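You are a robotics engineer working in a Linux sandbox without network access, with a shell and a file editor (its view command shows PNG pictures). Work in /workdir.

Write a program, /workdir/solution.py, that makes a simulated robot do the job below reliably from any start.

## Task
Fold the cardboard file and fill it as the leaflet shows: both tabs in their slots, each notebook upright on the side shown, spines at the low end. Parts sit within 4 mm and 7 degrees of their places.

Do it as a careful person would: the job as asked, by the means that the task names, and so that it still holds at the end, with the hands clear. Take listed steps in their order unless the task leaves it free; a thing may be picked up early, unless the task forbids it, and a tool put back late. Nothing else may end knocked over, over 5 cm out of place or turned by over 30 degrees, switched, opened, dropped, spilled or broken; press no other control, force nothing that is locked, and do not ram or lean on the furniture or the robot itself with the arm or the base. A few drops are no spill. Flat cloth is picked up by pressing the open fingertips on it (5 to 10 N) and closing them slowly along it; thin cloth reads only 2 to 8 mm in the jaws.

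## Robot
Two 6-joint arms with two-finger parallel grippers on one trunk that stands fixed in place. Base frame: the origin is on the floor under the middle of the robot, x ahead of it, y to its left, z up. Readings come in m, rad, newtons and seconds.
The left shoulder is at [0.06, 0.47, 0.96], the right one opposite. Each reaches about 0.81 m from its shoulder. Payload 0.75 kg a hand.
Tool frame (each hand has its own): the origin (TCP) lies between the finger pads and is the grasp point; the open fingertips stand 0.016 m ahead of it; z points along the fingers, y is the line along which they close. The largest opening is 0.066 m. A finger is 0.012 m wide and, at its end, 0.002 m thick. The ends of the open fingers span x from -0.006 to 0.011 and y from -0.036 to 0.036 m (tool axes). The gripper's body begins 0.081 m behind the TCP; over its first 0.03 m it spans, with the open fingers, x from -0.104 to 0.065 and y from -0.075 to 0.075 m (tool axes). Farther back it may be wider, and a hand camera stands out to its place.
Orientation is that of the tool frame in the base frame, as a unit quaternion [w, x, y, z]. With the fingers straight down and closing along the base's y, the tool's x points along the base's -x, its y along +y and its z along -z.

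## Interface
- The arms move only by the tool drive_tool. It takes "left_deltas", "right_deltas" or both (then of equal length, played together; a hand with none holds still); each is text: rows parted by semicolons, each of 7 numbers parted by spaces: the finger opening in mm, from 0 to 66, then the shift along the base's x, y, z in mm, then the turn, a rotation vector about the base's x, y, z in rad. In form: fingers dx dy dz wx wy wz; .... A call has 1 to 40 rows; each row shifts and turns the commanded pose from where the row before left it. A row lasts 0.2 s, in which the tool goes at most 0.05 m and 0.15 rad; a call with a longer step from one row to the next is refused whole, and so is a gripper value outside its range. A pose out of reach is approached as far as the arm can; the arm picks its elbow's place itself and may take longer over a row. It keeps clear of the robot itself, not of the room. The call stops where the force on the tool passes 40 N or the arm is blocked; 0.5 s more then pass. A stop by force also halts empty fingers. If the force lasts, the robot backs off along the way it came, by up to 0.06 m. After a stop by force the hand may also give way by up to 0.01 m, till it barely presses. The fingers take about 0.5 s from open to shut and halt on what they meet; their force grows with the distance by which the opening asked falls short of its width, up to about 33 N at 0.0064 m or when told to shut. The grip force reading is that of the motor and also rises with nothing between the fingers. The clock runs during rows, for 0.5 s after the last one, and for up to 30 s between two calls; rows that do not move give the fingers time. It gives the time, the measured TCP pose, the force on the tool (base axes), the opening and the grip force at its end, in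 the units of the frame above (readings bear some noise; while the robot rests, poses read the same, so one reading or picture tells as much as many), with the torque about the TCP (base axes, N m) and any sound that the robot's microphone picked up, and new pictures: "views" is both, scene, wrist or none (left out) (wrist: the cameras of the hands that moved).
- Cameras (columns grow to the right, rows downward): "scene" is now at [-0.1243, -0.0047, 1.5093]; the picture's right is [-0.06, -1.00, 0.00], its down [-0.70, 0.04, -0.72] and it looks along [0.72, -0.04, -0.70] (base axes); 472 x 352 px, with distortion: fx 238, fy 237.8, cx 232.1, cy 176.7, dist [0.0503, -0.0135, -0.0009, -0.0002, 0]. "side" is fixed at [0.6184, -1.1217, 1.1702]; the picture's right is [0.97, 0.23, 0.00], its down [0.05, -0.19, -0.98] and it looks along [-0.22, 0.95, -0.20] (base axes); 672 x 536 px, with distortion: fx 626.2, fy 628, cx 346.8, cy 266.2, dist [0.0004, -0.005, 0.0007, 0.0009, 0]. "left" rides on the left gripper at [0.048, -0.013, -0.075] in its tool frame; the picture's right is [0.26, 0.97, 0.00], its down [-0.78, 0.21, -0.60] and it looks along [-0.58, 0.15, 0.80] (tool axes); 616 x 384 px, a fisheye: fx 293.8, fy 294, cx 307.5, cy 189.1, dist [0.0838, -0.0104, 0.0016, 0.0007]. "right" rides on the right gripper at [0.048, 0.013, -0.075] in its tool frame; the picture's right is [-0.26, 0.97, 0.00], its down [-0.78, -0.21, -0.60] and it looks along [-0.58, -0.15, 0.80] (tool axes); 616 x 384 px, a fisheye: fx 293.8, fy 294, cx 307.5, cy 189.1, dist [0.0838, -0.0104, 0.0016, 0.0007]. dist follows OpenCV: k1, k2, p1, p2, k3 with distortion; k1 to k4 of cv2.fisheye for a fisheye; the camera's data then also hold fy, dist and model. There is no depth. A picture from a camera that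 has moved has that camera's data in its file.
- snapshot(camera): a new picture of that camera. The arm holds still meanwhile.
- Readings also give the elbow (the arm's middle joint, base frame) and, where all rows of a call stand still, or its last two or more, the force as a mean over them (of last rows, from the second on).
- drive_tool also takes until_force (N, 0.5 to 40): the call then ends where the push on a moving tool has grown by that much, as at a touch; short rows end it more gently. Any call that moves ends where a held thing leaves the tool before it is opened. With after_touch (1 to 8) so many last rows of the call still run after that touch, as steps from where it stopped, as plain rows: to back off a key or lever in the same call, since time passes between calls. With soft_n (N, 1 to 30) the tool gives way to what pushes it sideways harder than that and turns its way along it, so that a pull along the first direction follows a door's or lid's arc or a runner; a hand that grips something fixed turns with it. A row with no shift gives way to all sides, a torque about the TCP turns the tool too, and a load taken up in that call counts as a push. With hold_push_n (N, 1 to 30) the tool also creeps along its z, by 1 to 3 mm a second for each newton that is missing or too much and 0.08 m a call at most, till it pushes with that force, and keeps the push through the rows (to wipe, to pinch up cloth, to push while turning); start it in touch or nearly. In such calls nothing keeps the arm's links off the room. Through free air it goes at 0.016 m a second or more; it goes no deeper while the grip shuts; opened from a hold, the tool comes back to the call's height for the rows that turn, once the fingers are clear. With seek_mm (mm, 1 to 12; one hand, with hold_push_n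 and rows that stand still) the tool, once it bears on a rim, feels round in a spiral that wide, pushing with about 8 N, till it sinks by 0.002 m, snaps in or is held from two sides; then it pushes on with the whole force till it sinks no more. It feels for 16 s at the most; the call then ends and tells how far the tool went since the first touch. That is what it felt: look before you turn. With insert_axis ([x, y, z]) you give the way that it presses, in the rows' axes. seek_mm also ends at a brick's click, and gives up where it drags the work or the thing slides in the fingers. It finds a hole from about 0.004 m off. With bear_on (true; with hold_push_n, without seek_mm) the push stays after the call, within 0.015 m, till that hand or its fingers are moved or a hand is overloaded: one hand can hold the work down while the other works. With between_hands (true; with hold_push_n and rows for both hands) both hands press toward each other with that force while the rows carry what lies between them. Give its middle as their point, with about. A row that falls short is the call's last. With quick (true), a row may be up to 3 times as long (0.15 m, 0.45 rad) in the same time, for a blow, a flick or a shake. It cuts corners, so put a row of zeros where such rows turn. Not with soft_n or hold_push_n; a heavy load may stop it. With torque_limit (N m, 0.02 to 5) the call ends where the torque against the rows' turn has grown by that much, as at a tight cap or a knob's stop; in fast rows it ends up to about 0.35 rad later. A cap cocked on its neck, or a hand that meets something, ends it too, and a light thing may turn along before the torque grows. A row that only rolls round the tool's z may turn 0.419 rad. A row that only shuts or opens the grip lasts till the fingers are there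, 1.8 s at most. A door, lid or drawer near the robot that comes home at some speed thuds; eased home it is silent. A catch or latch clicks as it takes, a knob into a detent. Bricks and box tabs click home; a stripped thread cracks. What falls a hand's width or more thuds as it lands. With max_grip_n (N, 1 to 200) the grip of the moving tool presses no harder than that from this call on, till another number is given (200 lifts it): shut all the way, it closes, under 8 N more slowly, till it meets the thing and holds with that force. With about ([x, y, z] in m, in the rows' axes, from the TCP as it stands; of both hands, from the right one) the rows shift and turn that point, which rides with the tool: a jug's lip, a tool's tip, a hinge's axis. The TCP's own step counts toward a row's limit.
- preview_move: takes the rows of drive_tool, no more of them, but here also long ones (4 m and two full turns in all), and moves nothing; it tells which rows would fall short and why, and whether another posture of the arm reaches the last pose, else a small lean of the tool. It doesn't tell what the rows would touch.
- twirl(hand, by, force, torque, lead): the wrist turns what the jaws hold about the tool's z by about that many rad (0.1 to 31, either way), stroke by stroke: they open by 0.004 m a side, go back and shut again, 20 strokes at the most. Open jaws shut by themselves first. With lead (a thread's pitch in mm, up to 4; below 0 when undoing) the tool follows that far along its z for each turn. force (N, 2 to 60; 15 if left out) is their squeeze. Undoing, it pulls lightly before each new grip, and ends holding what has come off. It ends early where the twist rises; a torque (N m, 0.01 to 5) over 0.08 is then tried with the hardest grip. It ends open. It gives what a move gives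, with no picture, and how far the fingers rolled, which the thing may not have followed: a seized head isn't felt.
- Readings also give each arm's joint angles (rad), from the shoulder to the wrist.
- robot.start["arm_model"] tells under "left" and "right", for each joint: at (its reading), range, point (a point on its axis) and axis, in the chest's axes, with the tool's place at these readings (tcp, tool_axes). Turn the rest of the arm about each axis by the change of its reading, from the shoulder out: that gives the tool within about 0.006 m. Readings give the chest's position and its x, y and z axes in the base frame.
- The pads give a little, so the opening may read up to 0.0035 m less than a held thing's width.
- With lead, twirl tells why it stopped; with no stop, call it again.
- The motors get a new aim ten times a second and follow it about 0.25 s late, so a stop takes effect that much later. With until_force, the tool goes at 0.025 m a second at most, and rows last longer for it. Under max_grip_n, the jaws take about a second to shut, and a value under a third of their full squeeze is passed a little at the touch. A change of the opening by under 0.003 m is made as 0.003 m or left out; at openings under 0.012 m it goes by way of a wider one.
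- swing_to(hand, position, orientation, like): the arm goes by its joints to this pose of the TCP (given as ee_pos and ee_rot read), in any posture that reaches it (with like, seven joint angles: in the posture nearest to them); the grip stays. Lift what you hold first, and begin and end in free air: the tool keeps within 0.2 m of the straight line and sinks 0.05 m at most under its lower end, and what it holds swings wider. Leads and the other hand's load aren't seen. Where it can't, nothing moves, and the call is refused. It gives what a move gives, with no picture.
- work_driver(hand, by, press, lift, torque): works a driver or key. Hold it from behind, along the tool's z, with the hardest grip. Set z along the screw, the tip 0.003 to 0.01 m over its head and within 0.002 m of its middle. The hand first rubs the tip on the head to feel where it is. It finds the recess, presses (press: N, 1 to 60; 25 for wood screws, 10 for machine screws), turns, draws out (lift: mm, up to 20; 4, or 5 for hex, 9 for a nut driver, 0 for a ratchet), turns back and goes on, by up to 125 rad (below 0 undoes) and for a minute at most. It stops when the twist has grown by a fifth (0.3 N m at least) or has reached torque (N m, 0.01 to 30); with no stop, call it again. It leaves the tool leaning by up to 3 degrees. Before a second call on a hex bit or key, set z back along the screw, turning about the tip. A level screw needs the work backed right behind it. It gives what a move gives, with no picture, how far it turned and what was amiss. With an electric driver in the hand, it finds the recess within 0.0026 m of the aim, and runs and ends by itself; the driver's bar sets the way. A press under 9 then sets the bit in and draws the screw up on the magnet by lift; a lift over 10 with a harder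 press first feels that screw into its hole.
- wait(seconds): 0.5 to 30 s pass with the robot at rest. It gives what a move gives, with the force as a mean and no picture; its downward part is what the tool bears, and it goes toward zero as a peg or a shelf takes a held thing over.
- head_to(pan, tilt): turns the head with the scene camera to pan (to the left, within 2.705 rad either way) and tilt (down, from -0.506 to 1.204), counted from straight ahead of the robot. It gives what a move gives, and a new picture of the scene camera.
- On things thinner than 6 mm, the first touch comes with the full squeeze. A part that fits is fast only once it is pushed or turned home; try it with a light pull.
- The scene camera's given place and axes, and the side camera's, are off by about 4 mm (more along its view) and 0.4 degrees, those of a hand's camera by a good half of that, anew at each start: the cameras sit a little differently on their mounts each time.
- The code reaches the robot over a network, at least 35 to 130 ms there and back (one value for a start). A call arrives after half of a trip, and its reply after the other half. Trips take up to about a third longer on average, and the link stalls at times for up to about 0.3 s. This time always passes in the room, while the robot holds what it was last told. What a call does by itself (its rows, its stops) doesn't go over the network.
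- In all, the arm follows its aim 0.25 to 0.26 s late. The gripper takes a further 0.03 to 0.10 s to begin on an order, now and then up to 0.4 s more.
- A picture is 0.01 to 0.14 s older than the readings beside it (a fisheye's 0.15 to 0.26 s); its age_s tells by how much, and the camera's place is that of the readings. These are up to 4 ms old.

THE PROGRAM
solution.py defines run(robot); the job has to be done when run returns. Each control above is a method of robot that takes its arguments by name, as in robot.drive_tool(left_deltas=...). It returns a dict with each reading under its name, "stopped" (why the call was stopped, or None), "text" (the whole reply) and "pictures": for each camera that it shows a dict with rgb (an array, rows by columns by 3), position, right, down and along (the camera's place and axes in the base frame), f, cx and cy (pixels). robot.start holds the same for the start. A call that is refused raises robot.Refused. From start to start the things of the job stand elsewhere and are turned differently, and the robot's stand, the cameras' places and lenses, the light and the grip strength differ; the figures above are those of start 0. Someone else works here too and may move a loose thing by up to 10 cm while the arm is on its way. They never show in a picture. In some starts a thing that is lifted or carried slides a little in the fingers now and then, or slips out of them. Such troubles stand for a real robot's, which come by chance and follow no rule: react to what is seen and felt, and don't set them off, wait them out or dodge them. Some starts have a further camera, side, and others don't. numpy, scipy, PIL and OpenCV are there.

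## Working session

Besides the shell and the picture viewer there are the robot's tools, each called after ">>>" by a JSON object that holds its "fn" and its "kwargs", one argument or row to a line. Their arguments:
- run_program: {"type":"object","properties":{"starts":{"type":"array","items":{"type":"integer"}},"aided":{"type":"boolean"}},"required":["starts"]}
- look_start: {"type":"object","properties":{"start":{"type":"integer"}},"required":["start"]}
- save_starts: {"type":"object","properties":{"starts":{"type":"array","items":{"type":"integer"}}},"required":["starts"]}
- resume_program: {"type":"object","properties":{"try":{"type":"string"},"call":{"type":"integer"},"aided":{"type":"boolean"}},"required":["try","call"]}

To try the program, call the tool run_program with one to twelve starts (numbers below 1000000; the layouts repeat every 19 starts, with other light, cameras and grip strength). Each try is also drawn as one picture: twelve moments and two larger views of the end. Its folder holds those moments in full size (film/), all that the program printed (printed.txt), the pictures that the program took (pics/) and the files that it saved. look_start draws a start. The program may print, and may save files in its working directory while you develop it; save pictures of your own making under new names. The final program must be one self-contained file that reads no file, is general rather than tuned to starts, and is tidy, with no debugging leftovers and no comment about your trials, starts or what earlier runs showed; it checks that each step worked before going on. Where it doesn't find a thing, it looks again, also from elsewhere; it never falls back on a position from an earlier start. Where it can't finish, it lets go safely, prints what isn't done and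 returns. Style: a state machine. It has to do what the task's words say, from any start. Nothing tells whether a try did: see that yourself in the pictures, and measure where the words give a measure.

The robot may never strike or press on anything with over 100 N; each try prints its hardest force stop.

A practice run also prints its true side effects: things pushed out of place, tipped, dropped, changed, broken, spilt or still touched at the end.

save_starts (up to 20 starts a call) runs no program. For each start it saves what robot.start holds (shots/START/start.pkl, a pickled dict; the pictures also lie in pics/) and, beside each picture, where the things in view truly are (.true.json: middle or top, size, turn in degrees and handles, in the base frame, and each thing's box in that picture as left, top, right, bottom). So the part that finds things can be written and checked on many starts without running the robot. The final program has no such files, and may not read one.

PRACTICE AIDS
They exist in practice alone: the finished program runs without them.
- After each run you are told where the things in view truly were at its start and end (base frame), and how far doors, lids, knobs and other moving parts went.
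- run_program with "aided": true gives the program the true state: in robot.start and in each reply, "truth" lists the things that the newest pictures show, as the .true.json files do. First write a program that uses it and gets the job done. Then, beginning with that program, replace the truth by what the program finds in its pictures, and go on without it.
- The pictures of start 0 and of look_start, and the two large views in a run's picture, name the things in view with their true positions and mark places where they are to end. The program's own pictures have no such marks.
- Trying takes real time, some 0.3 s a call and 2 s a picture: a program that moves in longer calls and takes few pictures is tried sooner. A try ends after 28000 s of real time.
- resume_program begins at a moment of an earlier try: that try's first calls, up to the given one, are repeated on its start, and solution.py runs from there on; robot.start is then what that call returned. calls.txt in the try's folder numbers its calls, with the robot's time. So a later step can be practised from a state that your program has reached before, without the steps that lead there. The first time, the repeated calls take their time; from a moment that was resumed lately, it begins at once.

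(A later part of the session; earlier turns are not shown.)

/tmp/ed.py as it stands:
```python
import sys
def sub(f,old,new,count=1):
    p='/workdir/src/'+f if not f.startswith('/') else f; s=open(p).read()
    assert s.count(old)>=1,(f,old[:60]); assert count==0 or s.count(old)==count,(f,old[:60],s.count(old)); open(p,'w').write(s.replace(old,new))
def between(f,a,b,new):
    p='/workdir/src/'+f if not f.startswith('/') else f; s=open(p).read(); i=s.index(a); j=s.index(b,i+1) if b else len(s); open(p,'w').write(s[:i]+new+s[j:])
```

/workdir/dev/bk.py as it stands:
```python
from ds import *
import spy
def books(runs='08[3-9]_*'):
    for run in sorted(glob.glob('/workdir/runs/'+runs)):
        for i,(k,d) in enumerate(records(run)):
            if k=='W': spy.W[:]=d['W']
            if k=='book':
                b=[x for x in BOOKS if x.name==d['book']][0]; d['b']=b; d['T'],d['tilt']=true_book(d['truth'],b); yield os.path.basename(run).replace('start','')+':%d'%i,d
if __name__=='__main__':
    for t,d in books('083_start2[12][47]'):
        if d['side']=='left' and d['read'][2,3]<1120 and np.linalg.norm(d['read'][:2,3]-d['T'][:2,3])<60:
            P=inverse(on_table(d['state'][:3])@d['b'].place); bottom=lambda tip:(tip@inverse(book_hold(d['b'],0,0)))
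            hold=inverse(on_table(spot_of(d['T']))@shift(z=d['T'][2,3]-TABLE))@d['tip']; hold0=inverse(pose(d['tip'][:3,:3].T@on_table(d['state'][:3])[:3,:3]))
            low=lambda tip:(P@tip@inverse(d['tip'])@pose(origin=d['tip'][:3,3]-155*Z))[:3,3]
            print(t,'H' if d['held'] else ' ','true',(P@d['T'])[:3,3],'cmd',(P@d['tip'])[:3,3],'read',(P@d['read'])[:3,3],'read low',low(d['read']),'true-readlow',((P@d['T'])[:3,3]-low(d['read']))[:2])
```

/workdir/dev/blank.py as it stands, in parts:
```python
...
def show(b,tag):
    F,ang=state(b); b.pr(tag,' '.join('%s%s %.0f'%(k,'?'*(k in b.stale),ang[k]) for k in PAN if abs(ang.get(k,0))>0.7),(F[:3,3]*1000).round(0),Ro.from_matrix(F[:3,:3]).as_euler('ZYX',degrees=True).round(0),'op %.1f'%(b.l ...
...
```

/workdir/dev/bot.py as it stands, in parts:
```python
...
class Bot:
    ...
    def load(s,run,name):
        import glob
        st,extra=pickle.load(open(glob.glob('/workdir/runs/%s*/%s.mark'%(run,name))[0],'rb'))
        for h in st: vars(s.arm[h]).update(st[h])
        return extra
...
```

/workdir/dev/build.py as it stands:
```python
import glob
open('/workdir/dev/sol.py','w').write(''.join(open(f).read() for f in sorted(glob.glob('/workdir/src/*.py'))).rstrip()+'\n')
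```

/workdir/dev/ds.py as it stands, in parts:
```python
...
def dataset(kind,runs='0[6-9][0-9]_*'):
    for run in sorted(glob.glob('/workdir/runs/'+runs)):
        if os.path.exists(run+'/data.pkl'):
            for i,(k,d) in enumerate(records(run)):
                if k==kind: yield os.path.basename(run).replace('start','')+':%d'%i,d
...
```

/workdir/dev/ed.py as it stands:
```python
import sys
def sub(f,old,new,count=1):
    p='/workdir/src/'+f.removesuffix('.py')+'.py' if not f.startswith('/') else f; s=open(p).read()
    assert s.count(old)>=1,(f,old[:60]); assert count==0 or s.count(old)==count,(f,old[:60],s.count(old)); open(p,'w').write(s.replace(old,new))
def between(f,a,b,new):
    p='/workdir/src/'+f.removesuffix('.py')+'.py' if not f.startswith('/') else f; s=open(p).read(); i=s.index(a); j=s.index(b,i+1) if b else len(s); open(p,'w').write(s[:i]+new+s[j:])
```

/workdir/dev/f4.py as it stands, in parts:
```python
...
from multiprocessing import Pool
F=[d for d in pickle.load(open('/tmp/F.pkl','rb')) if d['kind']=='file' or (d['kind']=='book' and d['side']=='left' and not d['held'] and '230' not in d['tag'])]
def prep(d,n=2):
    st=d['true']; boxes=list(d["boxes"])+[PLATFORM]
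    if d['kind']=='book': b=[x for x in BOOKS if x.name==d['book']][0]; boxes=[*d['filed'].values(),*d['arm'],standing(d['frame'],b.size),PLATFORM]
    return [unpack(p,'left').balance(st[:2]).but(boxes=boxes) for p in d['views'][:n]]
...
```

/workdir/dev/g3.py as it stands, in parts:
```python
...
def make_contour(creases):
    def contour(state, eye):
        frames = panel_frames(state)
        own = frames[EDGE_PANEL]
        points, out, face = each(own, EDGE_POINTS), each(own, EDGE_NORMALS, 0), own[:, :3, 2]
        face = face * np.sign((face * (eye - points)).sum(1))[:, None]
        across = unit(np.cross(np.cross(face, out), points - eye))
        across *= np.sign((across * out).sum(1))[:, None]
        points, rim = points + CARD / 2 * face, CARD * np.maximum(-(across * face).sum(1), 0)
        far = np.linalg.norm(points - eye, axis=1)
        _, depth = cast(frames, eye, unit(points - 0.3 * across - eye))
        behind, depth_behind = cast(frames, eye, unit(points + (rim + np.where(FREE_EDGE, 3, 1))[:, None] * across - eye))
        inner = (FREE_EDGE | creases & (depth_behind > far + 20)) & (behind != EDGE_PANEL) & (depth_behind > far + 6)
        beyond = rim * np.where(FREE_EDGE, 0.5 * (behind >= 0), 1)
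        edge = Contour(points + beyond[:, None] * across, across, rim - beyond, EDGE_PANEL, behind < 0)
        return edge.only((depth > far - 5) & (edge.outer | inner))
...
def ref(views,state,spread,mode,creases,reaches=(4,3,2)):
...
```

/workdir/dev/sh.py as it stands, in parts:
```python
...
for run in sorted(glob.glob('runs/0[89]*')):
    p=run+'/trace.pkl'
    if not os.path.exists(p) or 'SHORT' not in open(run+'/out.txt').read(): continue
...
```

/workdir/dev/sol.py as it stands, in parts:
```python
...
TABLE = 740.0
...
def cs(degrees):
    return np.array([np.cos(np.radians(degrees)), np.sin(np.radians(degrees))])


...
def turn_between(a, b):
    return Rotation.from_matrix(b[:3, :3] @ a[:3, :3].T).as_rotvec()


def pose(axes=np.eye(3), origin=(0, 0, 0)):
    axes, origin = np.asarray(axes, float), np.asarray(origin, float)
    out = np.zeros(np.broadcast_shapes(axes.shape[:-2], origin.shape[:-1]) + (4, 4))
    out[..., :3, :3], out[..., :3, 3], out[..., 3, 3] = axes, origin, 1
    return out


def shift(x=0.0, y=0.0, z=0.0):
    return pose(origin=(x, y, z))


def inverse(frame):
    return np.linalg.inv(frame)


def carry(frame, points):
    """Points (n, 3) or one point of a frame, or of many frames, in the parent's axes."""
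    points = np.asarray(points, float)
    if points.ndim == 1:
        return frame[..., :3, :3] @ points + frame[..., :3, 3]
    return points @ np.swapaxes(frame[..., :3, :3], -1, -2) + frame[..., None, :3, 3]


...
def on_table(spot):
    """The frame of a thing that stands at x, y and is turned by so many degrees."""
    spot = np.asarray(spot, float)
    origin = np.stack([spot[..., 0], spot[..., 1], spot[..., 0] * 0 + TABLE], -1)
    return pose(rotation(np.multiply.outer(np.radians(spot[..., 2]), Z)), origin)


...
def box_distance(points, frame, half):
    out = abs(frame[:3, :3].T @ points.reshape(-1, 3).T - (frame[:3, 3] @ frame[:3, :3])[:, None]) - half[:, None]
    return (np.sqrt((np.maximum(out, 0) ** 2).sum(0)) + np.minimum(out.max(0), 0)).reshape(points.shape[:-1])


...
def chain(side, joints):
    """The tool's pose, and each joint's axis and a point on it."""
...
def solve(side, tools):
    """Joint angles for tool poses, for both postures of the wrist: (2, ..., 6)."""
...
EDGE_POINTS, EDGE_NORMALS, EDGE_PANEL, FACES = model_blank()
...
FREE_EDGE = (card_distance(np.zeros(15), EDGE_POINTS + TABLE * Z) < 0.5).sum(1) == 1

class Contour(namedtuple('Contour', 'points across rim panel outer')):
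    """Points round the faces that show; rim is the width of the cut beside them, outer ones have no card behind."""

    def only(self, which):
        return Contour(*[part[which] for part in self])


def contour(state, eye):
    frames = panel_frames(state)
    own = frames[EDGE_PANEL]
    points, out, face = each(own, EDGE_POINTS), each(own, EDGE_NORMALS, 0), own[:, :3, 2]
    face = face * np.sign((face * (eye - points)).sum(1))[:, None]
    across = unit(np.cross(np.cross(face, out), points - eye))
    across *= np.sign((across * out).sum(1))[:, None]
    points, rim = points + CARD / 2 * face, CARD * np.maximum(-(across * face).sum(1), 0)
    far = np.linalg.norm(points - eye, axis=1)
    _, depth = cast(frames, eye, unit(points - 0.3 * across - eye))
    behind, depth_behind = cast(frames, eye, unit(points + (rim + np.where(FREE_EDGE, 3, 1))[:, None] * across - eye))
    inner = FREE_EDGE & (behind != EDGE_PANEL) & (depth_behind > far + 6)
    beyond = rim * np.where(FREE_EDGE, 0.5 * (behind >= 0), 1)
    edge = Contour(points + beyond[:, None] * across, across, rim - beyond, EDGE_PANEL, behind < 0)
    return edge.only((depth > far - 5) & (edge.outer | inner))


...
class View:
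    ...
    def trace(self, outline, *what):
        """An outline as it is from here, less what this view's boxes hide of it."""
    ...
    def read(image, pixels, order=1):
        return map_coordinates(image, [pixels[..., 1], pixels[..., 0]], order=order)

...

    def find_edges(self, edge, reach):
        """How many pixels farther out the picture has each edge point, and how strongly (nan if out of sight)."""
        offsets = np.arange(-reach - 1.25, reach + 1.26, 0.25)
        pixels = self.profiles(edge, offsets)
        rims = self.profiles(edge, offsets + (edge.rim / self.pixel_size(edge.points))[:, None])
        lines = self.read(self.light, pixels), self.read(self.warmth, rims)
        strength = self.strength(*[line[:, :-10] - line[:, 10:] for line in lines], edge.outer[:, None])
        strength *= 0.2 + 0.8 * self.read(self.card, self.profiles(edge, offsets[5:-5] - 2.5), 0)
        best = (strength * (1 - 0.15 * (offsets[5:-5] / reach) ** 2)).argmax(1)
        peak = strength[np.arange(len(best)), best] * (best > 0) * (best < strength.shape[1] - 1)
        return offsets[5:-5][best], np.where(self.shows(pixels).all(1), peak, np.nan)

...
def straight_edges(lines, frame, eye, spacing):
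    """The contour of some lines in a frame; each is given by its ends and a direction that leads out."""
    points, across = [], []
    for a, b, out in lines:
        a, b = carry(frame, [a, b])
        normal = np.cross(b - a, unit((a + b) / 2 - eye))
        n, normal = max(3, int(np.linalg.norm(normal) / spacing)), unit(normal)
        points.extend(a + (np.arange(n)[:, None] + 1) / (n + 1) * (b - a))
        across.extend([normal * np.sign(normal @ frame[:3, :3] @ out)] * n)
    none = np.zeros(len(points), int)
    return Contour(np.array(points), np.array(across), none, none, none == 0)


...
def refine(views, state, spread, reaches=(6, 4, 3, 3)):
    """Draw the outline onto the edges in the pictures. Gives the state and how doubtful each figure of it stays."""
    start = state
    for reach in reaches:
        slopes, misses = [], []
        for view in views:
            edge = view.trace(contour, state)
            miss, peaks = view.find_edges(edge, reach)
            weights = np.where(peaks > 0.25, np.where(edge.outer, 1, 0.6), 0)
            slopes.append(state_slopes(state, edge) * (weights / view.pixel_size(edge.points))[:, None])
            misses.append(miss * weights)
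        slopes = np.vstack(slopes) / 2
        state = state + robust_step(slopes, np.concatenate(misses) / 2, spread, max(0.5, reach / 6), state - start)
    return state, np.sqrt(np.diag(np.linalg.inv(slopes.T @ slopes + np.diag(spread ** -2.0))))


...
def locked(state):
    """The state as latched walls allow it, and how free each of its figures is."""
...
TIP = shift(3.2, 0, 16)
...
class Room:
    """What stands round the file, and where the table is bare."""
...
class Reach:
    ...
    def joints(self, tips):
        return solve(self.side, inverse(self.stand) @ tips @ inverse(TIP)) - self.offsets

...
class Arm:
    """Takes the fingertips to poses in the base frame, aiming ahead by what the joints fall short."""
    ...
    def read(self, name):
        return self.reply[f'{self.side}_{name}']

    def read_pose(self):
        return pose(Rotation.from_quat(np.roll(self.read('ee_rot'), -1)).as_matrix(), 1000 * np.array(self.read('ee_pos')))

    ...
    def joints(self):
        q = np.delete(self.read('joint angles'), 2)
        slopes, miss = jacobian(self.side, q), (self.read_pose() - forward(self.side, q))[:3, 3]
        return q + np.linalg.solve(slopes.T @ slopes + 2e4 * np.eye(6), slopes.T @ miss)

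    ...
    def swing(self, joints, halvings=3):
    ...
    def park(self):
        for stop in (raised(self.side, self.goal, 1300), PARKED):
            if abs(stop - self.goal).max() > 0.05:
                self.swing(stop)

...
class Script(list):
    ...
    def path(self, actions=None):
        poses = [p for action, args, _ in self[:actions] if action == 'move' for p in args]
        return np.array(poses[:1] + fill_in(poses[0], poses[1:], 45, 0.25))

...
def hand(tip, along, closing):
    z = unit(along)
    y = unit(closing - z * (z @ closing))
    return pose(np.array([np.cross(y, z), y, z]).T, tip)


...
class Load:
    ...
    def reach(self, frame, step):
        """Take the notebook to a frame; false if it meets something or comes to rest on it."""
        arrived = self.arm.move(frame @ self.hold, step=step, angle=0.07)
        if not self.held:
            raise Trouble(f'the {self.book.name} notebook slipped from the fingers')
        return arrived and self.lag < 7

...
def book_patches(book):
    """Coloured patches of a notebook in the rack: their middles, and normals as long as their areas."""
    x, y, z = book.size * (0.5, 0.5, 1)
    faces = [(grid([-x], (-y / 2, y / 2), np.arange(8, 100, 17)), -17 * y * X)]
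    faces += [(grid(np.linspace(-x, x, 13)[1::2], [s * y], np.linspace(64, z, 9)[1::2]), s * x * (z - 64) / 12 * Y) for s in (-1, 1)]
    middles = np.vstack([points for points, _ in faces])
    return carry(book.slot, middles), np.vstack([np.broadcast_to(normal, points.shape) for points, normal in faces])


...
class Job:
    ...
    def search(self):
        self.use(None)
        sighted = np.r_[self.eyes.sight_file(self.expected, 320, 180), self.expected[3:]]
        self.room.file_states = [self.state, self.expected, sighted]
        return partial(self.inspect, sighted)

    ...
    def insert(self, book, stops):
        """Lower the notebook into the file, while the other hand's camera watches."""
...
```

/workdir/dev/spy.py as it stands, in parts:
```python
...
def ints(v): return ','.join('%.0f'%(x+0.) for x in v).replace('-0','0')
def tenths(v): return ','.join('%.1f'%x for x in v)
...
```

```bash
cd /workdir; sed -i "s/if d\['kind'\]=='file' or (d\['kind'\]=='book' and d\['side'\]=='left' and not d\['held'\] and '230' not in d\['tag'\])\]/if d.get('views') and (d['kind']=='file' or (d['kind']=='book' and d['side']=='left' and not d['held']))]/" dev/f4.py; python3 dev/g3.py 2>&1 | tail -12
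```

```text
('a', False) 91_213f -0.3,0.0~0.4,1.1 92_213b 0.2,0.1~0.5,0.7 92_213f -0.5,0.0~0.7,0.9 92_247f 0.4,0.4~0.3,0.5 92_250b -0.5,-0.1~0.4,0.6 92_250f -0.9,-0.3~0.9,0.7
('b', False) 91_213f -0.0,0.2~0.5,1.0 92_213b 0.3,0.3~0.5,0.5 92_213f -0.1,-0.0~0.5,0.8 92_247f 0.4,-0.1~0.3,0.4 92_250b 0.1,-0.6~0.6,0.7 92_250f -0.6,-0.3~0.8,0.7
('c', False) 91_213f 0.0,0.4~0.3,0.5 92_213b -0.0,-0.1~0.5,0.3 92_213f -0.0,-0.3~0.3,0.4 92_247f 0.4,0.4~0.3,0.4 92_250b -0.8,-1.9~0.6,0.4 92_250f -0.5,-0.9~0.6,0.5
('d', False) 91_213f -0.0,0.3~0.5,0.8 92_213b 0.1,0.1~0.5,0.4 92_213f 0.1,-0.1~0.4,0.6 92_247f 0.4,0.1~0.3,0.4 92_250b -0.3,-1.3~0.7,0.5 92_250f -0.5,-0.7~0.6,0.5
('a', True) 91_213f -0.3,0.0~0.4,1.0 92_213b 0.1,0.1~0.4,0.7 92_213f -0.3,0.0~0.5,0.9 92_247f 0.4,0.4~0.3,0.5 92_250b -0.4,-0.1~0.3,0.6 92_250f -0.8,-0.3~0.8,0.7
('b', True) 91_213f 0.0,0.3~0.5,1.0 92_213b 0.2,0.3~0.5,0.5 92_213f 0.1,-0.0~0.4,0.8 92_247f 0.4,-0.1~0.3,0.4 92_250b 0.1,-0.6~0.5,0.7 92_250f -0.6,-0.2~0.5,0.7
('c', True) 91_213f 0.0,0.4~0.3,0.5 92_213b 0.0,-0.1~0.5,0.3 92_213f 0.1,-0.3~0.3,0.4 92_247f 0.4,0.4~0.3,0.4 92_250b -0.7,-1.9~0.5,0.4 92_250f -0.4,-0.9~0.5,0.5
('d', True) 91_213f 0.0,0.3~0.4,0.8 92_213b 0.1,0.2~0.5,0.4 92_213f 0.3,-0.1~0.4,0.6 92_247f 0.4,0.1~0.3,0.4 92_250b -0.2,-1.2~0.5,0.5 92_250f -0.5,-0.7~0.5,0.4
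```

```bash
cd /workdir; cat > dev/g4.py <<'EOF'
from g3 import *
VAR=[('a',False),('b',True),('c',True),('d',True)]
def one(i):
    d=f4.F[i]
    if d['kind']!='book' or d['found'] is None: return None
    n=int(d['tag'].split(':')[1]); run=d['tag'].split(':')[0]; own=[x for x in f4.F if x['kind']=='file' and x['tag'] in ('%s:%d'%(run,n+1),)] or [x for x in f4.F if x['kind']=='file' and x['tag'] in ('%s:%d'%(run,n-1),'%s:%d'%(run,n-2))]
    t=d['true']; g,sp=locked(t); T=inverse(on_table(t[:3]))@d['tb'][d['book']]; V=f4.prep(d); O=f4.prep(own[0]); out=[]
    for v in VAR:
        for views in (O,V,O+V):
            s=ref(views,g,sp,*v); out.append((inverse(on_table(s[:3]))@d['found']-T)[:2,3])
    return np.array(out)
if __name__=='__main__':
    R=Pool(2).map(one,range(len(f4.F)),1); run=np.array([d['tag'].split(':')[0] for d,r in zip(f4.F,R) if r is not None]); R=np.array([r for r in R if r is not None])
    for j,v in enumerate([(v,w) for v in VAR for w in ('own','same','both')]):
        print(v,' '.join('%s %s~%s'%(r[1:],tenths(np.median(R[run==r,j,:2],0)),tenths(R[run==r,j,:2].std(0))) for r in sorted(set(run))),'rms %.2f max %.1f'%(np.sqrt((R[:,j]**2).sum(1).mean()),np.linalg.norm(R[:,j],axis=1).max()))
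EOF
python3 dev/g4.py 2>&1 | tail -12
```

```text
(('a', False), 'own') 92_213 0.9,0.7~1.1,1.1 92_250 1.4,-0.9~0.7,0.6 rms 1.99 max 3.0
(('a', False), 'same') 92_213 0.8,0.1~0.3,0.9 92_250 1.2,-0.7~0.6,0.9 rms 1.64 max 2.6
(('a', False), 'both') 92_213 0.7,0.8~0.4,0.9 92_250 1.2,-1.1~0.6,0.6 rms 1.61 max 2.8
(('b', True), 'own') 92_213 0.7,0.9~0.9,1.3 92_250 0.4,-0.8~0.3,0.5 rms 1.45 max 3.0
(('b', True), 'same') 92_213 0.7,0.4~0.4,0.6 92_250 0.8,-0.3~0.4,1.0 rms 1.24 max 2.2
(('b', True), 'both') 92_213 0.7,0.7~0.4,1.0 92_250 0.5,-1.0~0.4,0.5 rms 1.18 max 1.7
(('c', True), 'own') 92_213 0.5,1.0~0.5,0.6 92_250 0.7,0.5~0.4,0.6 rms 1.21 max 2.3
(('c', True), 'same') 92_213 0.9,0.4~0.3,0.4 92_250 1.0,0.8~0.5,0.5 rms 1.27 max 2.3
(('c', True), 'both') 92_213 0.6,0.7~0.3,0.5 92_250 0.8,0.5~0.4,0.5 rms 1.13 max 2.1
(('d', True), 'own') 92_213 0.5,1.0~0.6,0.9 92_250 0.6,-0.3~0.4,0.5 rms 1.17 max 1.9
(('d', True), 'same') 92_213 0.8,0.4~0.3,0.5 92_250 0.9,0.2~0.5,0.8 rms 1.13 max 2.1
(('d', True), 'both') 92_213 0.5,0.8~0.3,0.6 92_250 0.6,-0.2~0.4,0.5 rms 1.00 max 1.9
```

```bash
cd /workdir; grep -h -E "^   (orange|green)" runs/092_start213/out.txt | cut -c1-150; cat > dev/g5.py <<'EOF'
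from ds import *
run,a,b=sys.argv[1],int(sys.argv[2]),int(sys.argv[3]); F=None
with open('/workdir/runs/'+run.replace('_','_start')+'/trace.pkl','rb') as f:
    while True:
        try: d=pickle.load(f)
        except Exception: break
        if a<=d['n']<=b and d['side']=='right':
            if F is None: F=on_table(d['state'][:3]); R0=None
            T=inverse(F)@d['tip']; G=inverse(F)@d['target']
            if R0 is None: R0=G
            print(d['n'],'/'.join(d['fn']),d['rows'],'T',tenths(G[:3,3]),'tip',tenths(T[:3,3]),'rot',tenths(np.degrees(turn_between(G,T))),'w%.0f'%d['width'],'F',ints(np.array(d['force'])@F[:3,:3]))
EOF
python3 dev/g5.py 092_250 815 886 | cut -c1-130
```

```text
   orange r2 true tilt 0.0 err 0.5,-0.3,-0.0 yaw 0.0 seen 0.0,-0.0  
   orange held2 true @1.4,9.2,161.5 yaw 0.7 tilt 1.0 err 1.0,0.4,0.4 yaw 0.1 seen 0.7,-0.1  
   orange held2 true @-3.0,5.4,149.5 yaw 0.7 tilt 0.0 err 1.6,0.2,-0.5 yaw -0.2 seen -0.3,0.4  (file err -1.7,0.0,0.5)
   orange l2 true @-2.7,-0.3,-0.5 yaw 0.7 tilt 0.0 err 1.2,0.2,0.3 yaw -0.5 seen -0.0,0.0  (file err -1.8,-0.1,0.5)
   orange l2 true @-1.0,2.0,-0.5 yaw -0.3 tilt 0.0 err 1.1,0.6,0.2 yaw 0.3 seen -0.0,0.0  (file err -2.3,2.6,-0.1)
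   orange l2 true @-1.7,-1.0,-0.5 yaw 0.3 tilt 0.0 err 1.8,0.0,0.4 yaw -0.1 seen -0.0,0.0  (file err -1.4,-1.3,0.6)
   orange l2 true @-1.7,-1.0,-0.5 yaw 0.3 tilt 0.0 err 0.4,0.4,-0.2 yaw -0.0 seen -0.0,0.0  
   green r2 true tilt 0.0 err 0.1,0.7,-1.7 yaw 0.4 seen 0.1,-0.0  
   green held2 true @-187.5,9.9,160.0 yaw 0.3 tilt 0.0 err 0.4,1.4,-1.7 yaw -0.2 seen 0.3,0.7  
   green held2 true @-3.1,-2.4,148.0 yaw -0.7 tilt 0.0 err 0.3,0.4,-0.1 yaw 0.3 seen 0.4,0.3  (file err -2.3,1.5,-0.3)
   green l2 true @-1.5,-0.1,0.0 yaw 0.3 tilt 0.0 err 0.4,0.9,-0.2 yaw -0.3 seen -0.0,0.0  (file err -0.7,0.5,0.1)
   orange l2 true @-1.7,-1.0,-0.5 yaw 0.3 tilt 0.0 err 0.8,-0.1,0.5 yaw 0.2 seen 0.0,-0.0  
   green l2 true @-1.5,-0.1,0.0 yaw 0.3 tilt 0.0 err 1.2,1.1,-0.4 yaw -0.4 seen 0.0,0.0  
815 reach/move 1 T 1.7,-7.6,309.4 tip 2.5,-8.3,305.7 rot 0.1,0.1,0.1 w22 F 11,-10,1
827 reach/move 1 T 3.1,-9.1,308.2 tip 2.8,-9.8,308.2 rot 0.1,-0.0,0.2 w22 F -10,9,-10
828 reach/move 3 T 3.1,-9.1,297.2 tip 3.0,-10.3,293.3 rot -0.1,0.2,-0.1 w22 F 10,-10,0
829 reach/move 3 T 3.1,-9.1,286.2 tip 3.0,-9.5,286.7 rot -0.2,0.1,0.1 w22 F 10,-11,1
830 reach/move 3 T 3.1,-9.1,275.2 tip 3.7,-7.9,275.2 rot 0.1,-0.3,-0.2 w22 F 9,-11,0
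831 reach/move 3 T 3.1,-9.1,264.2 tip 3.9,-8.9,268.3 rot -0.1,-0.3,0.3 w22 F 7,-8,0
832 reach/move 3 T 3.1,-9.1,250.2 tip 3.2,-8.8,248.3 rot -0.0,-0.1,0.2 w22 F 9,-9,-1
833 reach/move 3 T 3.1,-9.1,236.2 tip 3.4,-8.8,236.9 rot 0.2,-0.3,-0.4 w22 F 7,-9,-1
834 reach/move 3 T 3.1,-9.1,222.2 tip 3.3,-9.2,223.3 rot 0.1,-0.0,0.1 w22 F 2,-1,-1
835 reach/move 3 T 3.1,-12.6,211.2 tip 3.6,-11.9,209.3 rot 0.1,-0.0,0.1 w22 F 2,-1,-1
836 reach/move 3 T 3.1,-16.1,200.2 tip 3.4,-16.1,200.9 rot 0.1,-0.1,-0.0 w22 F 2,-1,-1
837 reach/move 3 T 3.1,-16.1,186.8 tip 2.7,-16.1,187.0 rot 0.2,-0.1,-0.2 w22 F 0,-1,-2
838 reach/move 3 T 3.1,-16.1,173.5 tip 2.9,-16.2,172.8 rot 0.1,0.1,0.0 w22 F 1,-1,-1
839 reach/move 3 T 3.1,-16.1,160.2 tip 3.0,-16.0,160.1 rot 0.0,-0.2,-0.1 w22 F 1,-1,-1
840 reach/move 2 T 3.1,-16.1,156.2 tip 3.4,-16.1,158.1 rot -0.0,-0.3,-0.2 w22 F 2,-1,2
841 reach/move 1 T 3.1,-16.1,153.2 tip 3.8,-16.7,157.6 rot -0.0,-0.6,-0.4 w22 F 2,-3,11
842 relax/move 1 T 3.8,-16.7,157.6 tip 3.6,-16.7,157.7 rot -0.1,0.1,0.1 w22 F -1,1,-3
843 set_down/grip 1 T 3.8,-16.7,157.6 tip 3.4,-16.3,157.8 rot 0.0,0.1,0.1 w32 F -2,2,-2
854 take/grip 1 T 3.8,-16.7,157.6 tip 3.9,-17.0,159.7 rot -0.1,-0.0,0.1 w22 F 0,1,1
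855 reach/move 6 T 3.9,-17.0,173.7 tip 3.3,-17.4,171.3 rot 0.1,0.4,0.0 w22 F -1,0,-8
856 reach/move 1 T 3.3,-12.6,172.0 tip 3.9,-12.8,169.1 rot 0.1,0.4,0.0 w22 F 9,-9,-4
857 reach/move 1 T 3.3,-12.6,167.0 tip 2.9,-11.1,162.1 rot -0.1,0.3,0.5 w22 F 3,-4,-3
858 reach/move 1 T 3.3,-12.6,162.0 tip 2.1,-11.6,161.8 rot 0.3,0.1,-0.1 w22 F -5,4,-4
859 reach/move 2 T 3.3,-12.6,158.0 tip 3.5,-13.0,161.5 rot 0.1,-0.2,-0.2 w22 F -4,4,-3
860 relax/move 1 T 3.5,-13.0,161.5 tip 2.9,-12.7,161.3 rot 0.1,0.2,0.0 w22 F -3,4,-4
861 set_down/grip 1 T 3.5,-13.0,161.5 tip 2.8,-12.3,161.5 rot 0.2,0.2,0.1 w32 F -3,4,-2
871 take/grip 1 T 3.5,-13.0,161.5 tip 4.1,-13.0,164.0 rot -0.2,0.1,0.2 w22 F 2,-2,2
872 reach/move 6 T 4.1,-13.0,178.0 tip 4.1,-12.4,175.4 rot 0.1,0.3,0.2 w22 F 1,0,-8
873 reach/move 1 T 4.1,-14.1,175.3 tip 4.5,-14.1,175.7 rot -0.0,0.0,0.2 w22 F -6,6,-5
874 reach/move 1 T 4.1,-14.1,170.3 tip 4.1,-15.0,169.1 rot -0.1,-0.2,-0.1 w22 F 1,-2,-1
875 reach/move 2 T 4.1,-14.1,165.3 tip 4.0,-14.1,165.0 rot -0.0,-0.1,-0.2 w22 F 1,-2,-1
876 reach/move 2 T 4.1,-14.1,161.3 tip 3.8,-14.2,163.8 rot 0.1,-0.3,0.1 w22 F -6,4,1
877 reach/move 2 T 4.1,-14.1,158.3 tip 3.9,-14.3,163.8 rot 0.1,-0.3,0.1 w22 F -2,1,6
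878 relax/move 1 T 3.9,-14.3,163.8 tip 3.9,-14.2,163.8 rot 0.0,0.0,0.0 w22 F -1,1,-3
879 set_down/grip 1 T 3.9,-14.3,163.8 tip 3.9,-14.2,163.9 rot 0.0,-0.0,0.0 w32 F -1,1,-2
```

```bash
cd /workdir; cat > dev/edit.py <<'EOF'
from ed import *
sub('30_card','''class Contour(namedtuple('Contour', 'points across rim panel outer')):
    """Points round the faces that show; rim is the width of the cut beside them, outer ones have no card behind."""
''','''class Contour(namedtuple('Contour', 'points across rim panel outer foot')):
    """Points round the faces that show.

    Rim is the width of the cut beside them. Outer ones have no card behind; at a wall's foot they lie in its shade.
    """
''')
sub('30_card','''    inner = FREE_EDGE & (behind != EDGE_PANEL) & (depth_behind > far + 6)
''','''    inner = (behind != EDGE_PANEL) & (depth_behind > far + np.where(FREE_EDGE, 6, 20))
    foot = ~FREE_EDGE & (points[:, 2] < TABLE + 5)
''')
sub('30_card','EDGE_PANEL, behind < 0)','EDGE_PANEL, behind < 0, foot)')
sub('40_view','none, none, none == 0)','none, none, none == 0, none == 1)')
sub('40_view','def find_edges(self, edge, reach):','def find_edges(self, edge, reach, by_colour=False):')
sub('40_view','lines = self.read(self.light, pixels), self.read(self.warmth, rims)','lines = self.read(self.light, pixels) * np.logical_not(by_colour), self.read(self.warmth, rims)')
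sub('45_fit','miss, peaks = view.find_edges(edge, reach)','miss, peaks = view.find_edges(edge, reach, edge.foot[:, None])')
EOF
python3 dev/edit.py && python3 dev/build.py; cat dev/nb.py | head -30; cat dev/tf.py; grep -h -E "^   (orange|green) (r|l)[0-9]" runs/09[12]*/out.txt | awk '{for(i=1;i<=NF;i++) if($i=="err") print $1,substr($2,1,1),$(i+1)}' | python3 -c "
import sys,numpy as np,collections
D=collections.defaultdict(list)
for l in sys.stdin:
    a,b,c=l.split(); D[a,b].append([float(x) for x in c.split(',')])
for k,v in D.items(): print(k,len(v),np.round(np.median(v,0),1),np.round(np.std(v,0),1))"
```

```text
from bk import *
from multiprocessing import Pool
def one(x):
    t,d=x; b=d['b']; V=[unpack(p,d['side']) for p in d['views']]; T=d['T']; m=shift(z=b.size[2]/2*(not d['held'])); t0=time.time()
    F=(fit_held_book if d['held'] else fit_book)([book_view(v,b,d['boxes']) for v in V],b,d['frame'])
    W=[book_view(v,b,d['boxes']) for v in V]; _,sl,share=snap(W,partial(book_outline,b,F),F,freedom(0.01,0.01),(3,))
    return t,d['side'][0]+b.name[0]+'-H'[d['held']],d['tilt'],untwist(inverse(T@m)@F@m)*(1,1,1,57.3,57.3,57.3),share,(sl[:,:2]**2).sum(0),time.time()-t0,len(V)
if __name__=='__main__':
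    for a in sys.argv[2:]: exec(a,vars(sol))
    R=Pool(2).map(one,[x for x in books(sys.argv[1]) if x[1]['views']],1); np.set_printoptions(precision=1)
    for k in sorted({r[1] for r in R}):
        a=np.array([r[3] for r in R if r[1]==k and r[2]<1.5]); print(k,len(a),'med',np.median(a,0),'p80',np.percentile(abs(a),80,0))
    print('time',np.mean([r[6] for r in R]).round(1),'share',np.percentile([100*r[4] for r in R],(0,5,20,50)))
    for r in R:
        if np.hypot(*r[3][:2])>3 or r[4]<.65 or r[5].min()<15: print(r[0],r[1],r[2],r[3],'%.2f'%r[4],r[5],r[7])
from ds import *
from multiprocessing import Pool
def canon(st):
    st=st.copy()
    for e in (LOW,TALL): st[SLOT['top',e]]+=st[SLOT['inner',e]]; st[SLOT['inner',e]]=0
    return st
def diff(a,b): d=canon(a)-canon(b); d[2]=(d[2]+180)%360-180; return d
def one(x):
    t,d=x; views=[unpack(p,d['side']).balance(d['expected'][:2]) for p in d['views']]; t0=time.time(); ex=d['expected']
    for f in FOLDS:
        if d['doing'].startswith(f.name.replace('the ','')) and t>'078': ex=altered(ex,f.result)
    be=np.r_[ex[:3],d['before'][3:]]
    guesses=[ex] if abs(ex-be).max()<1 else [ex,be]
    st,doubt,q=fit_file(views,guesses,24,9); wide=0
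    if q<QW: st,doubt,q=fit_file(views,guesses,160,60); wide=1
    sh,fo=support(views,d['true']).sum(1)
    return t,d['doing'],st,d['true'],doubt,q,wide,time.time()-t0,fo/max(sh,1)
QW=0.75
TOL=np.array([4,4,1.5,4,12,12,4,12,12,4,6,9,6,10,9])
if __name__=='__main__':
    F=list(dataset('file',sys.argv[1]))[::int(sys.argv[2])]
    R=Pool(2).map(one,F,1); pickle.dump(R,open('/tmp/R.pkl','wb')); D=np.array([diff(r[2],r[3]) for r in R]); bad=(abs(D)>TOL).any(1)
    print(len(R),'bad',bad.sum(),'wide',sum(r[6] for r in R),'time %.1f'%np.mean([r[7] for r in R])); print([''.join(str(k)[:3] for k in n) for n in SLOT])
    print('med',np.median(D,0)); print('p90',np.percentile(abs(D),90,axis=0)); print('q',np.percentile([r[5] for r in R],[0,2,10,50,90])*100)
    for r,d,b in list(zip(R,D,bad)):
        if b and int(sys.argv[3] if len(sys.argv)>3 else 1): print(r[0],r[1][:22],'q %.2f/%.2f w%d'%(r[5],r[8],r[6]),' '.join('%s:%.0f/%.0f(%.1f)'%((['x','y','a']+[k for n in SLOT for k in AB if AB[k]==n])[i],canon(r[2])[i],canon(r[3])[i],r[4][i]) for i in np.flatnonzero(abs(d)>TOL)[:5]))Traceback (most recent call last):
  File "<string>", line 5, in <module>
    a,b,c=l.split(); D[a,b].append([float(x) for x in c.split(',')])
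                                    ~~~~~^^^
ValueError: could not convert string to float: '0.3)'
```

```bash
cd /workdir; python3 dev/nb.py '0[89][0-9]_*' | cut -c1-150 | head -14; python3 dev/tf.py '092_*' 3 0; git --version 2>/dev/null
```

```text
lg- 5 med [ 0.5  0.9 -0.2  0.   0.  -0.3] p80 [1.1 1.1 0.3 0.1 0.  0.5]
lgH 10 med [-0.1 -1.5 -0.2 -0.2  0.1  0.1] p80 [1.2 3.5 5.6 0.6 1.  0.4]
lo- 56 med [ 0.8  0.3  0.5 -0.   0.  -0.1] p80 [1.3 1.1 0.6 0.  0.  0.8]
loH 25 med [ 0.8 -0.3 -0.2 -0.2  0.1 -0.3] p80 [1.6 1.3 3.9 0.5 0.8 0.6]
rg- 21 med [ 0.9  0.6 -0.5  0.   0.  -0.2] p80 [6.2 3.8 1.4 0.1 0.1 0.7]
ro- 38 med [ 1.   0.2 -0.6  0.   0.  -0.1] p80 [5.9 6.9 1.1 0.  0.  0.6]
time 0.5 share [11.  50.1 79.6 90.3]
082_118:4 ro- 0 [ 4.5  7.9  0.4 -0.   0.   0.5] 0.56 [16.3 95.2] 2
082_118:6 ro- 0 [ 5.9  7.7  0.1 -0.1  0.   0.4] 0.69 [ 64.9 105. ] 2
082_118:8 ro- 0 [ 4.4  6.5  0.  -0.   0.   0.1] 0.57 [23. 96.] 2
082_118:10 ro- 0 [ 5.9  6.3  0.1 -0.   0.   1.3] 0.50 [24.  71.2] 2
082_118:12 ro- 0 [ 5.4  6.3 -0.2  0.   0.   0.7] 0.53 [22.8 76.7] 2
082_118:14 rg- 0 [ 6.2  8.1 -0.8  0.1  0.1  0.3] 0.94 [ 70.6 143.4] 2
082_118:16 rg- 0 [ 6.1  6.8 -0.3  0.1  0.   0.4] 0.85 [112.6 186.1] 2
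46 bad 3 wide 2 time 2.4
['sid-1', 'ear-1-1', 'ear-11', 'sid1', 'ear1-1', 'ear11', 'out1', 'top1', 'inn1', 'out-1', 'top-1', 'inn-1']
med [ 0.2 -0.  -0.  -0.   0.2  0.5 -0.1  0.1  0.5  0.2 -0.3  0.   0.3  0.1  0. ]
p90 [1.  0.8 0.4 0.6 2.9 2.9 0.7 2.9 3.  1.5 2.4 0.  1.6 3.3 0. ]
q [71.3 77.7 81.2 97.7 99.8]
```

```bash
cd /workdir; cp solution.py dev/wrapper.py; cat > dev/edit.py <<'EOF'
from ed import *
sub('68_survey','''    x, y, z = book.size * (0.5, 0.5, 1)
    seen_from = carry(inverse(frame), eye)
''','''    x, y, z = book.size * (0.5, 0.5, 1)
    frame = frame @ shift(0.8)
    seen_from = carry(inverse(frame), eye)
''')
EOF
python3 dev/edit.py && python3 dev/build.py; cat > solution.py <<'EOF'
import sys; sys.path.insert(0,'/workdir/dev')
from spy import *
def run(robot):
    room=Room(); arms={s:Arm(robot,s,room) for s in ('left','right')}; arms['left'].partner=arms['right']; arms['right'].partner=arms['left']
    rng=np.random.default_rng(0); out=[]
    for a in arms.values(): a.park()
    for side,sg in (('left',1),('right',-1)):
        arm=arms[side]; base=hand((380,sg*100,1000),-Z,Y); both=arm.reach.joints(base); arm.swing(both[both[:,4].argmax()]); here=arm.read_pose()
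        for k in range(260):
            tilt=rng.uniform(0,60); az=rng.uniform(-100,100); z=np.r_[cs(tilt)[1]*cs(az),-cs(tilt)[0]]
            kind=k%3; y=rng.uniform(-220,330)*sg
            p,d=[((330,y,rng.uniform(760,830)),-X),((rng.uniform(200,330),y,rng.uniform(900,1100)),-X),((rng.uniform(100,260),y,1000),-Z)][kind]
            T=hand(p,z,np.r_[cs(rng.uniform(0,360)),0])@inverse(TIP); w=rng.choice([0,30,66])
            rows=['%d %.2f %.2f %.2f %.5f %.5f %.5f'%(w,*(T[:3,3]-here[:3,3]),*turn_between(here,T))]+['%d %.1f %.1f %.1f 0 0 0'%(w,*(6*d))]*39
            try: r=robot.preview_move(**{side+'_deltas':'; '.join(rows)}); t=r['text']
            except robot.Refused as e: t='REFUSED '+str(e)
            out.append((side,T,d,w,t,here))
        arm.park()
    pickle.dump(out,open('probe.pkl','wb'))
EOF
```

```text
(no output)
```

>>> {"fn": "run_program", "kwargs": {
  "starts": [0],
  "aided": true
}}

```text
start 0: the program ran to its end; ended at 42 s after 530 calls; force stops 0; side effects: none; picture: runs/093_start0/film.png
truly, at the start (base frame, m): cardboard file middle [0.372, 0.171, 0.741], turned -71.0 degrees; orange notebook middle [0.638, -0.188, 0.842], turned 75.0 degrees; green notebook middle [0.708, -0.207, 0.855], turned 75.0 degrees; cardboard file first side middle [0.298, 0.133, 0.741], turned to -0.0 degrees (shut 90.0, open 0.0); cardboard file first side tall ear middle [0.322, 0.04, 0.741], turned to 0.0 degrees (shut 90.0, open 0.0); cardboard file tall outer wall middle [0.423, 0.022, 0.741], turned to 0.0 degrees (shut 90.0, open 0.0); cardboard file first side low ear middle [0.281, 0.253, 0.741], turned to 0.0 degrees (shut 90.0, open 0.0); cardboard file second side middle [0.452, 0.187, 0.741], turned to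 -0.0 degrees (shut 90.0, open 0.0); cardboard file second side tall ear middle [0.492, 0.099, 0.741], turned to 0.0 degrees (shut 90.0, open 0.0); cardboard file low outer wall middle [0.33, 0.291, 0.741], turned to 0.0 degrees (shut 90.0, open 0.0); cardboard file second side low ear middle [0.392, 0.291, 0.741], turned to 0.0 degrees (shut 90.0, open 0.0); cardboard file tall wall top middle [0.444, -0.039, 0.741], turned to -0.0 degrees (shut 90.0, open 0.0); cardboard file low wall top middle [0.32, 0.321, 0.741], turned to -0.0 degrees (shut 90.0, open 0.0); cardboard file low inner wall middle [0.309, 0.351, 0.741], turned to -0.0 degrees (shut 90.0, open 0.0); cardboard file tall inner wall middle [0.465, -0.098, 0.741], turned to -0.0 degrees (shut 90.0, open 0.0); file leaflet middle [0.635, 0.355, 0.873], turned -46.0 degrees
truly, at the end (base frame, m): cardboard file middle [0.372, 0.171, 0.741], turned -71.0 degrees; orange notebook middle [0.638, -0.188, 0.842], turned 75.0 degrees; green notebook middle [0.708, -0.207, 0.855], turned 75.0 degrees; file leaflet middle [0.635, 0.355, 0.873], turned -46.0 degrees; blue cloth middle [0.459, 0.672, 0.761], its own corners [[0.413, 0.766, 0.741], [0.438, 0.656, 0.741], [0.512, 0.544, 0.741], [0.497, 0.773, 0.744]], 24% lying open; cardboard file low inner wall middle [0.309, 0.351, 0.741], turned to -0.0 degrees (shut 90.0, open 0.0); cardboard file second side low ear middle [0.392, 0.291, 0.741], turned to 0.0 degrees (shut 90.0, open 0.0); cardboard file low wall top middle [0.32, 0.321, 0.741], turned to -0.0 degrees (shut 90.0, open 0.0); cardboard file low outer wall middle [0.33, 0.291, 0.741], turned to 0.0 degrees (shut 90.0, open 0.0)
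truly, parts that move: cardboard file first side turns from 90 (shut) to 0 (open) degrees: -0 at the start, -0 to -0 on the way, -0 at the end; cardboard file first side tall ear turns from 90 (shut) to 0 (open) degrees: 0 at the start, 0 to 0 on the way, 0 at the end; cardboard file tall outer wall turns from 90 (shut) to 0 (open) degrees: 0 at the start, 0 to 0 on the way, 0 at the end; cardboard file first side low ear turns from 90 (shut) to 0 (open) degrees: 0 at the start, 0 to 0 on the way, 0 at the end; cardboard file second side turns from 90 (shut) to 0 (open) degrees: -0 at the start, -0 to -0 on the way, -0 at the end; cardboard file second side tall ear turns from 90 (shut) to 0 (open) degrees: 0 at the start, 0 to 0 on the way, 0 at the end; cardboard file low outer wall turns from 90 (shut) to 0 (open) degrees: 0 at the start, 0 to 0 on the way, 0 at the end; cardboard file second side low ear turns from 90 (shut) to 0 (open) degrees: 0 at the start, 0 to 0 on the way, 0 at the end
```

```bash
cd /workdir; cp dev/wrapper.py solution.py; python3 - <<'EOF'
import pickle,re,collections
P=pickle.load(open('runs/093_start0/probe.pkl','rb'))
for i in (0,1,2,3,5): print(P[i][4][:420].replace('\n',' / '),'\n')
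print(collections.Counter(re.sub(r'[-\d.]+','#',m) for p in P for m in set(re.findall(r'row \d+: ([^;)\n]*)',p[4]))).most_common(8))
EOF
```

```text
left hand would fall short: row 1, 2, 3, 4, 5, 6, 7, 8, 9, 10, 11, 12, 13, 14, 15, 16, 17, 18, 19, 20, 21, 22, 23, 24, 25, 26, 27, 28, 29, 30, 31, 32, 33, 34, 35, 36, 37, 38, 39, 40 (row 1: joint 6 at its end (1 is at the shoulder); short by 0.11 m and 0.838 rad; no clear posture reaches the last pose from here) 

left hand would fall short: row 1, 2, 3, 4, 5, 6, 7, 8, 9, 10, 11, 12, 13, 14, 15, 16, 17, 18, 19, 20, 21, 22, 23, 24, 25, 26, 27, 28, 29, 30, 31, 32, 33, 34, 35, 36, 37, 38, 39, 40 (row 1: the arm is stretched; short by 0.327 m and 2.025 rad; no clear posture reaches the last pose from here) 

left hand would fall short: row 1, 2, 3, 4, 5, 6, 7, 8, 9, 10, 11, 12, 13, 14, 15, 16, 17, 18, 19, 20, 21, 22, 23, 24, 25, 26, 27, 28, 29, 30, 31, 32, 33, 34, 35, 36, 37, 38, 39, 40 (row 1: joint 6 at its end (1 is at the shoulder); short by 0.048 m and 0.541 rad; no clear posture reaches the last pose from here) 

left hand would fall short: row 1, 2, 3, 4, 5, 6, 7, 8, 9, 10, 11, 12, 13, 14, 15, 16, 17, 18, 19, 20, 21, 22, 23, 24, 25, 26, 27, 28, 29, 30, 31, 32, 33, 34, 35, 36, 37, 38, 39, 40 (row 1: joint 6 at its end (1 is at the shoulder); short by 0.056 m and 0.733 rad; no clear posture reaches the last pose from here) 

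left hand would fall short: row 37, 38, 39, 40 (row 37: the arm would meet the robot's body; short by 0.005 m and 0.0 rad; no clear posture reaches the last pose from here; it does with the tool turned by [-0.209, 0.14, -0.087] rad about the base axes) 

[("the arm would meet the robot's body", 180), ('joint # at its end (# is at the shoulder', 178), ('the arm is stretched', 85), ("the arm can't take that pose from this posture", 9), ('joint #, # at its end (# is at the shoulder', 2)]
```

```bash
cd /workdir; cat > dev/p1.py <<'EOF'
from ds import *
P=pickle.load(open('/workdir/runs/093_start0/probe.pkl','rb')); rows=[]
for side,T,d,w,t,here in P:
    m=re.search(r'\(row (\d+): ([^;]*); short by ([\d.]+)',t)
    if m and 'body' in m[2] and int(m[1])>1:
        n=int(m[1])-1; Q=pose(origin=d*(6*n-min(6,1000*float(m[3]))))@T@TIP
        B=np.vstack([GRIPPER,[(0,s*(y-33+w/2),z,r) for s in(-1,1) for y,z,r in((35,-6,8),(44+(66-w)*.15,-45,18))]]); c=carry(Q,B[:,:3]); g=box_distance(c,*PLATFORM)-B[:,3]
        q=solve(side,Q@inverse(TIP))[0]; pts=chain(side,q)[2]
        rows.append((side,Q,w,g,c,pts,d))
g=np.array([r[3].min() for r in rows]); print(len(g),np.percentile(g,(0,10,25,50,75,90)))
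for b in range(12):
    x=[r[3].min() for r in rows if r[3].argmin()==b and r[3].min()<35]
    if x: print('ball',b,len(x),ints(np.percentile(x,(0,50,100))),end=' ; ')
print()
for r in sorted([r for r in rows if r[3].min()>22],key=lambda r:r[3].min())[::2]: 
    c=r[4]; i=np.argmin(np.hypot(c[:,0]+60,c[:,1])-np.r_[GRIPPER[:,3],8,18,8,18]); print(r[0][0],'g%.0f'%r[3].min(),'b%d'%r[3].argmin(),'tip',ints(r[1][:3,3]),'near',i,ints(c[i]),'wrist',ints(r[5][3]),'elbow',ints(r[5][2]))
EOF
python3 dev/p1.py
```

```text
176 [-15.   -4.6  -0.9   4.2  11.9  17.7]
ball 0 17 -5,1,23 ; ball 1 14 -5,9,22 ; ball 3 13 -11,-5,15 ; ball 4 19 -15,0,12 ; ball 7 3 7,11,14 ; ball 8 39 -3,1,21 ; ball 9 21 -2,8,23 ; ball 10 27 -8,4,31 ; ball 11 17 -3,11,21 ; 
l g22 b1 tip 256,328,785 near 6 204,229,969 wrist 205,230,969 elbow 131,352,1233
r g23 b9 tip 238,-94,782 near 0 180,-74,890 wrist 230,-77,997 elbow 139,-286,1191
l g56 b4 tip 228,323,891 near 0 131,309,967 wrist 67,396,1015 elbow 48,594,1239
l g70 b10 tip 217,296,914 near 1 114,332,973 wrist 109,407,1064 elbow -54,617,1203
r g82 b10 tip 120,-234,922 near 8 106,-234,932 wrist 129,-398,1062 elbow -45,-580,1225
```

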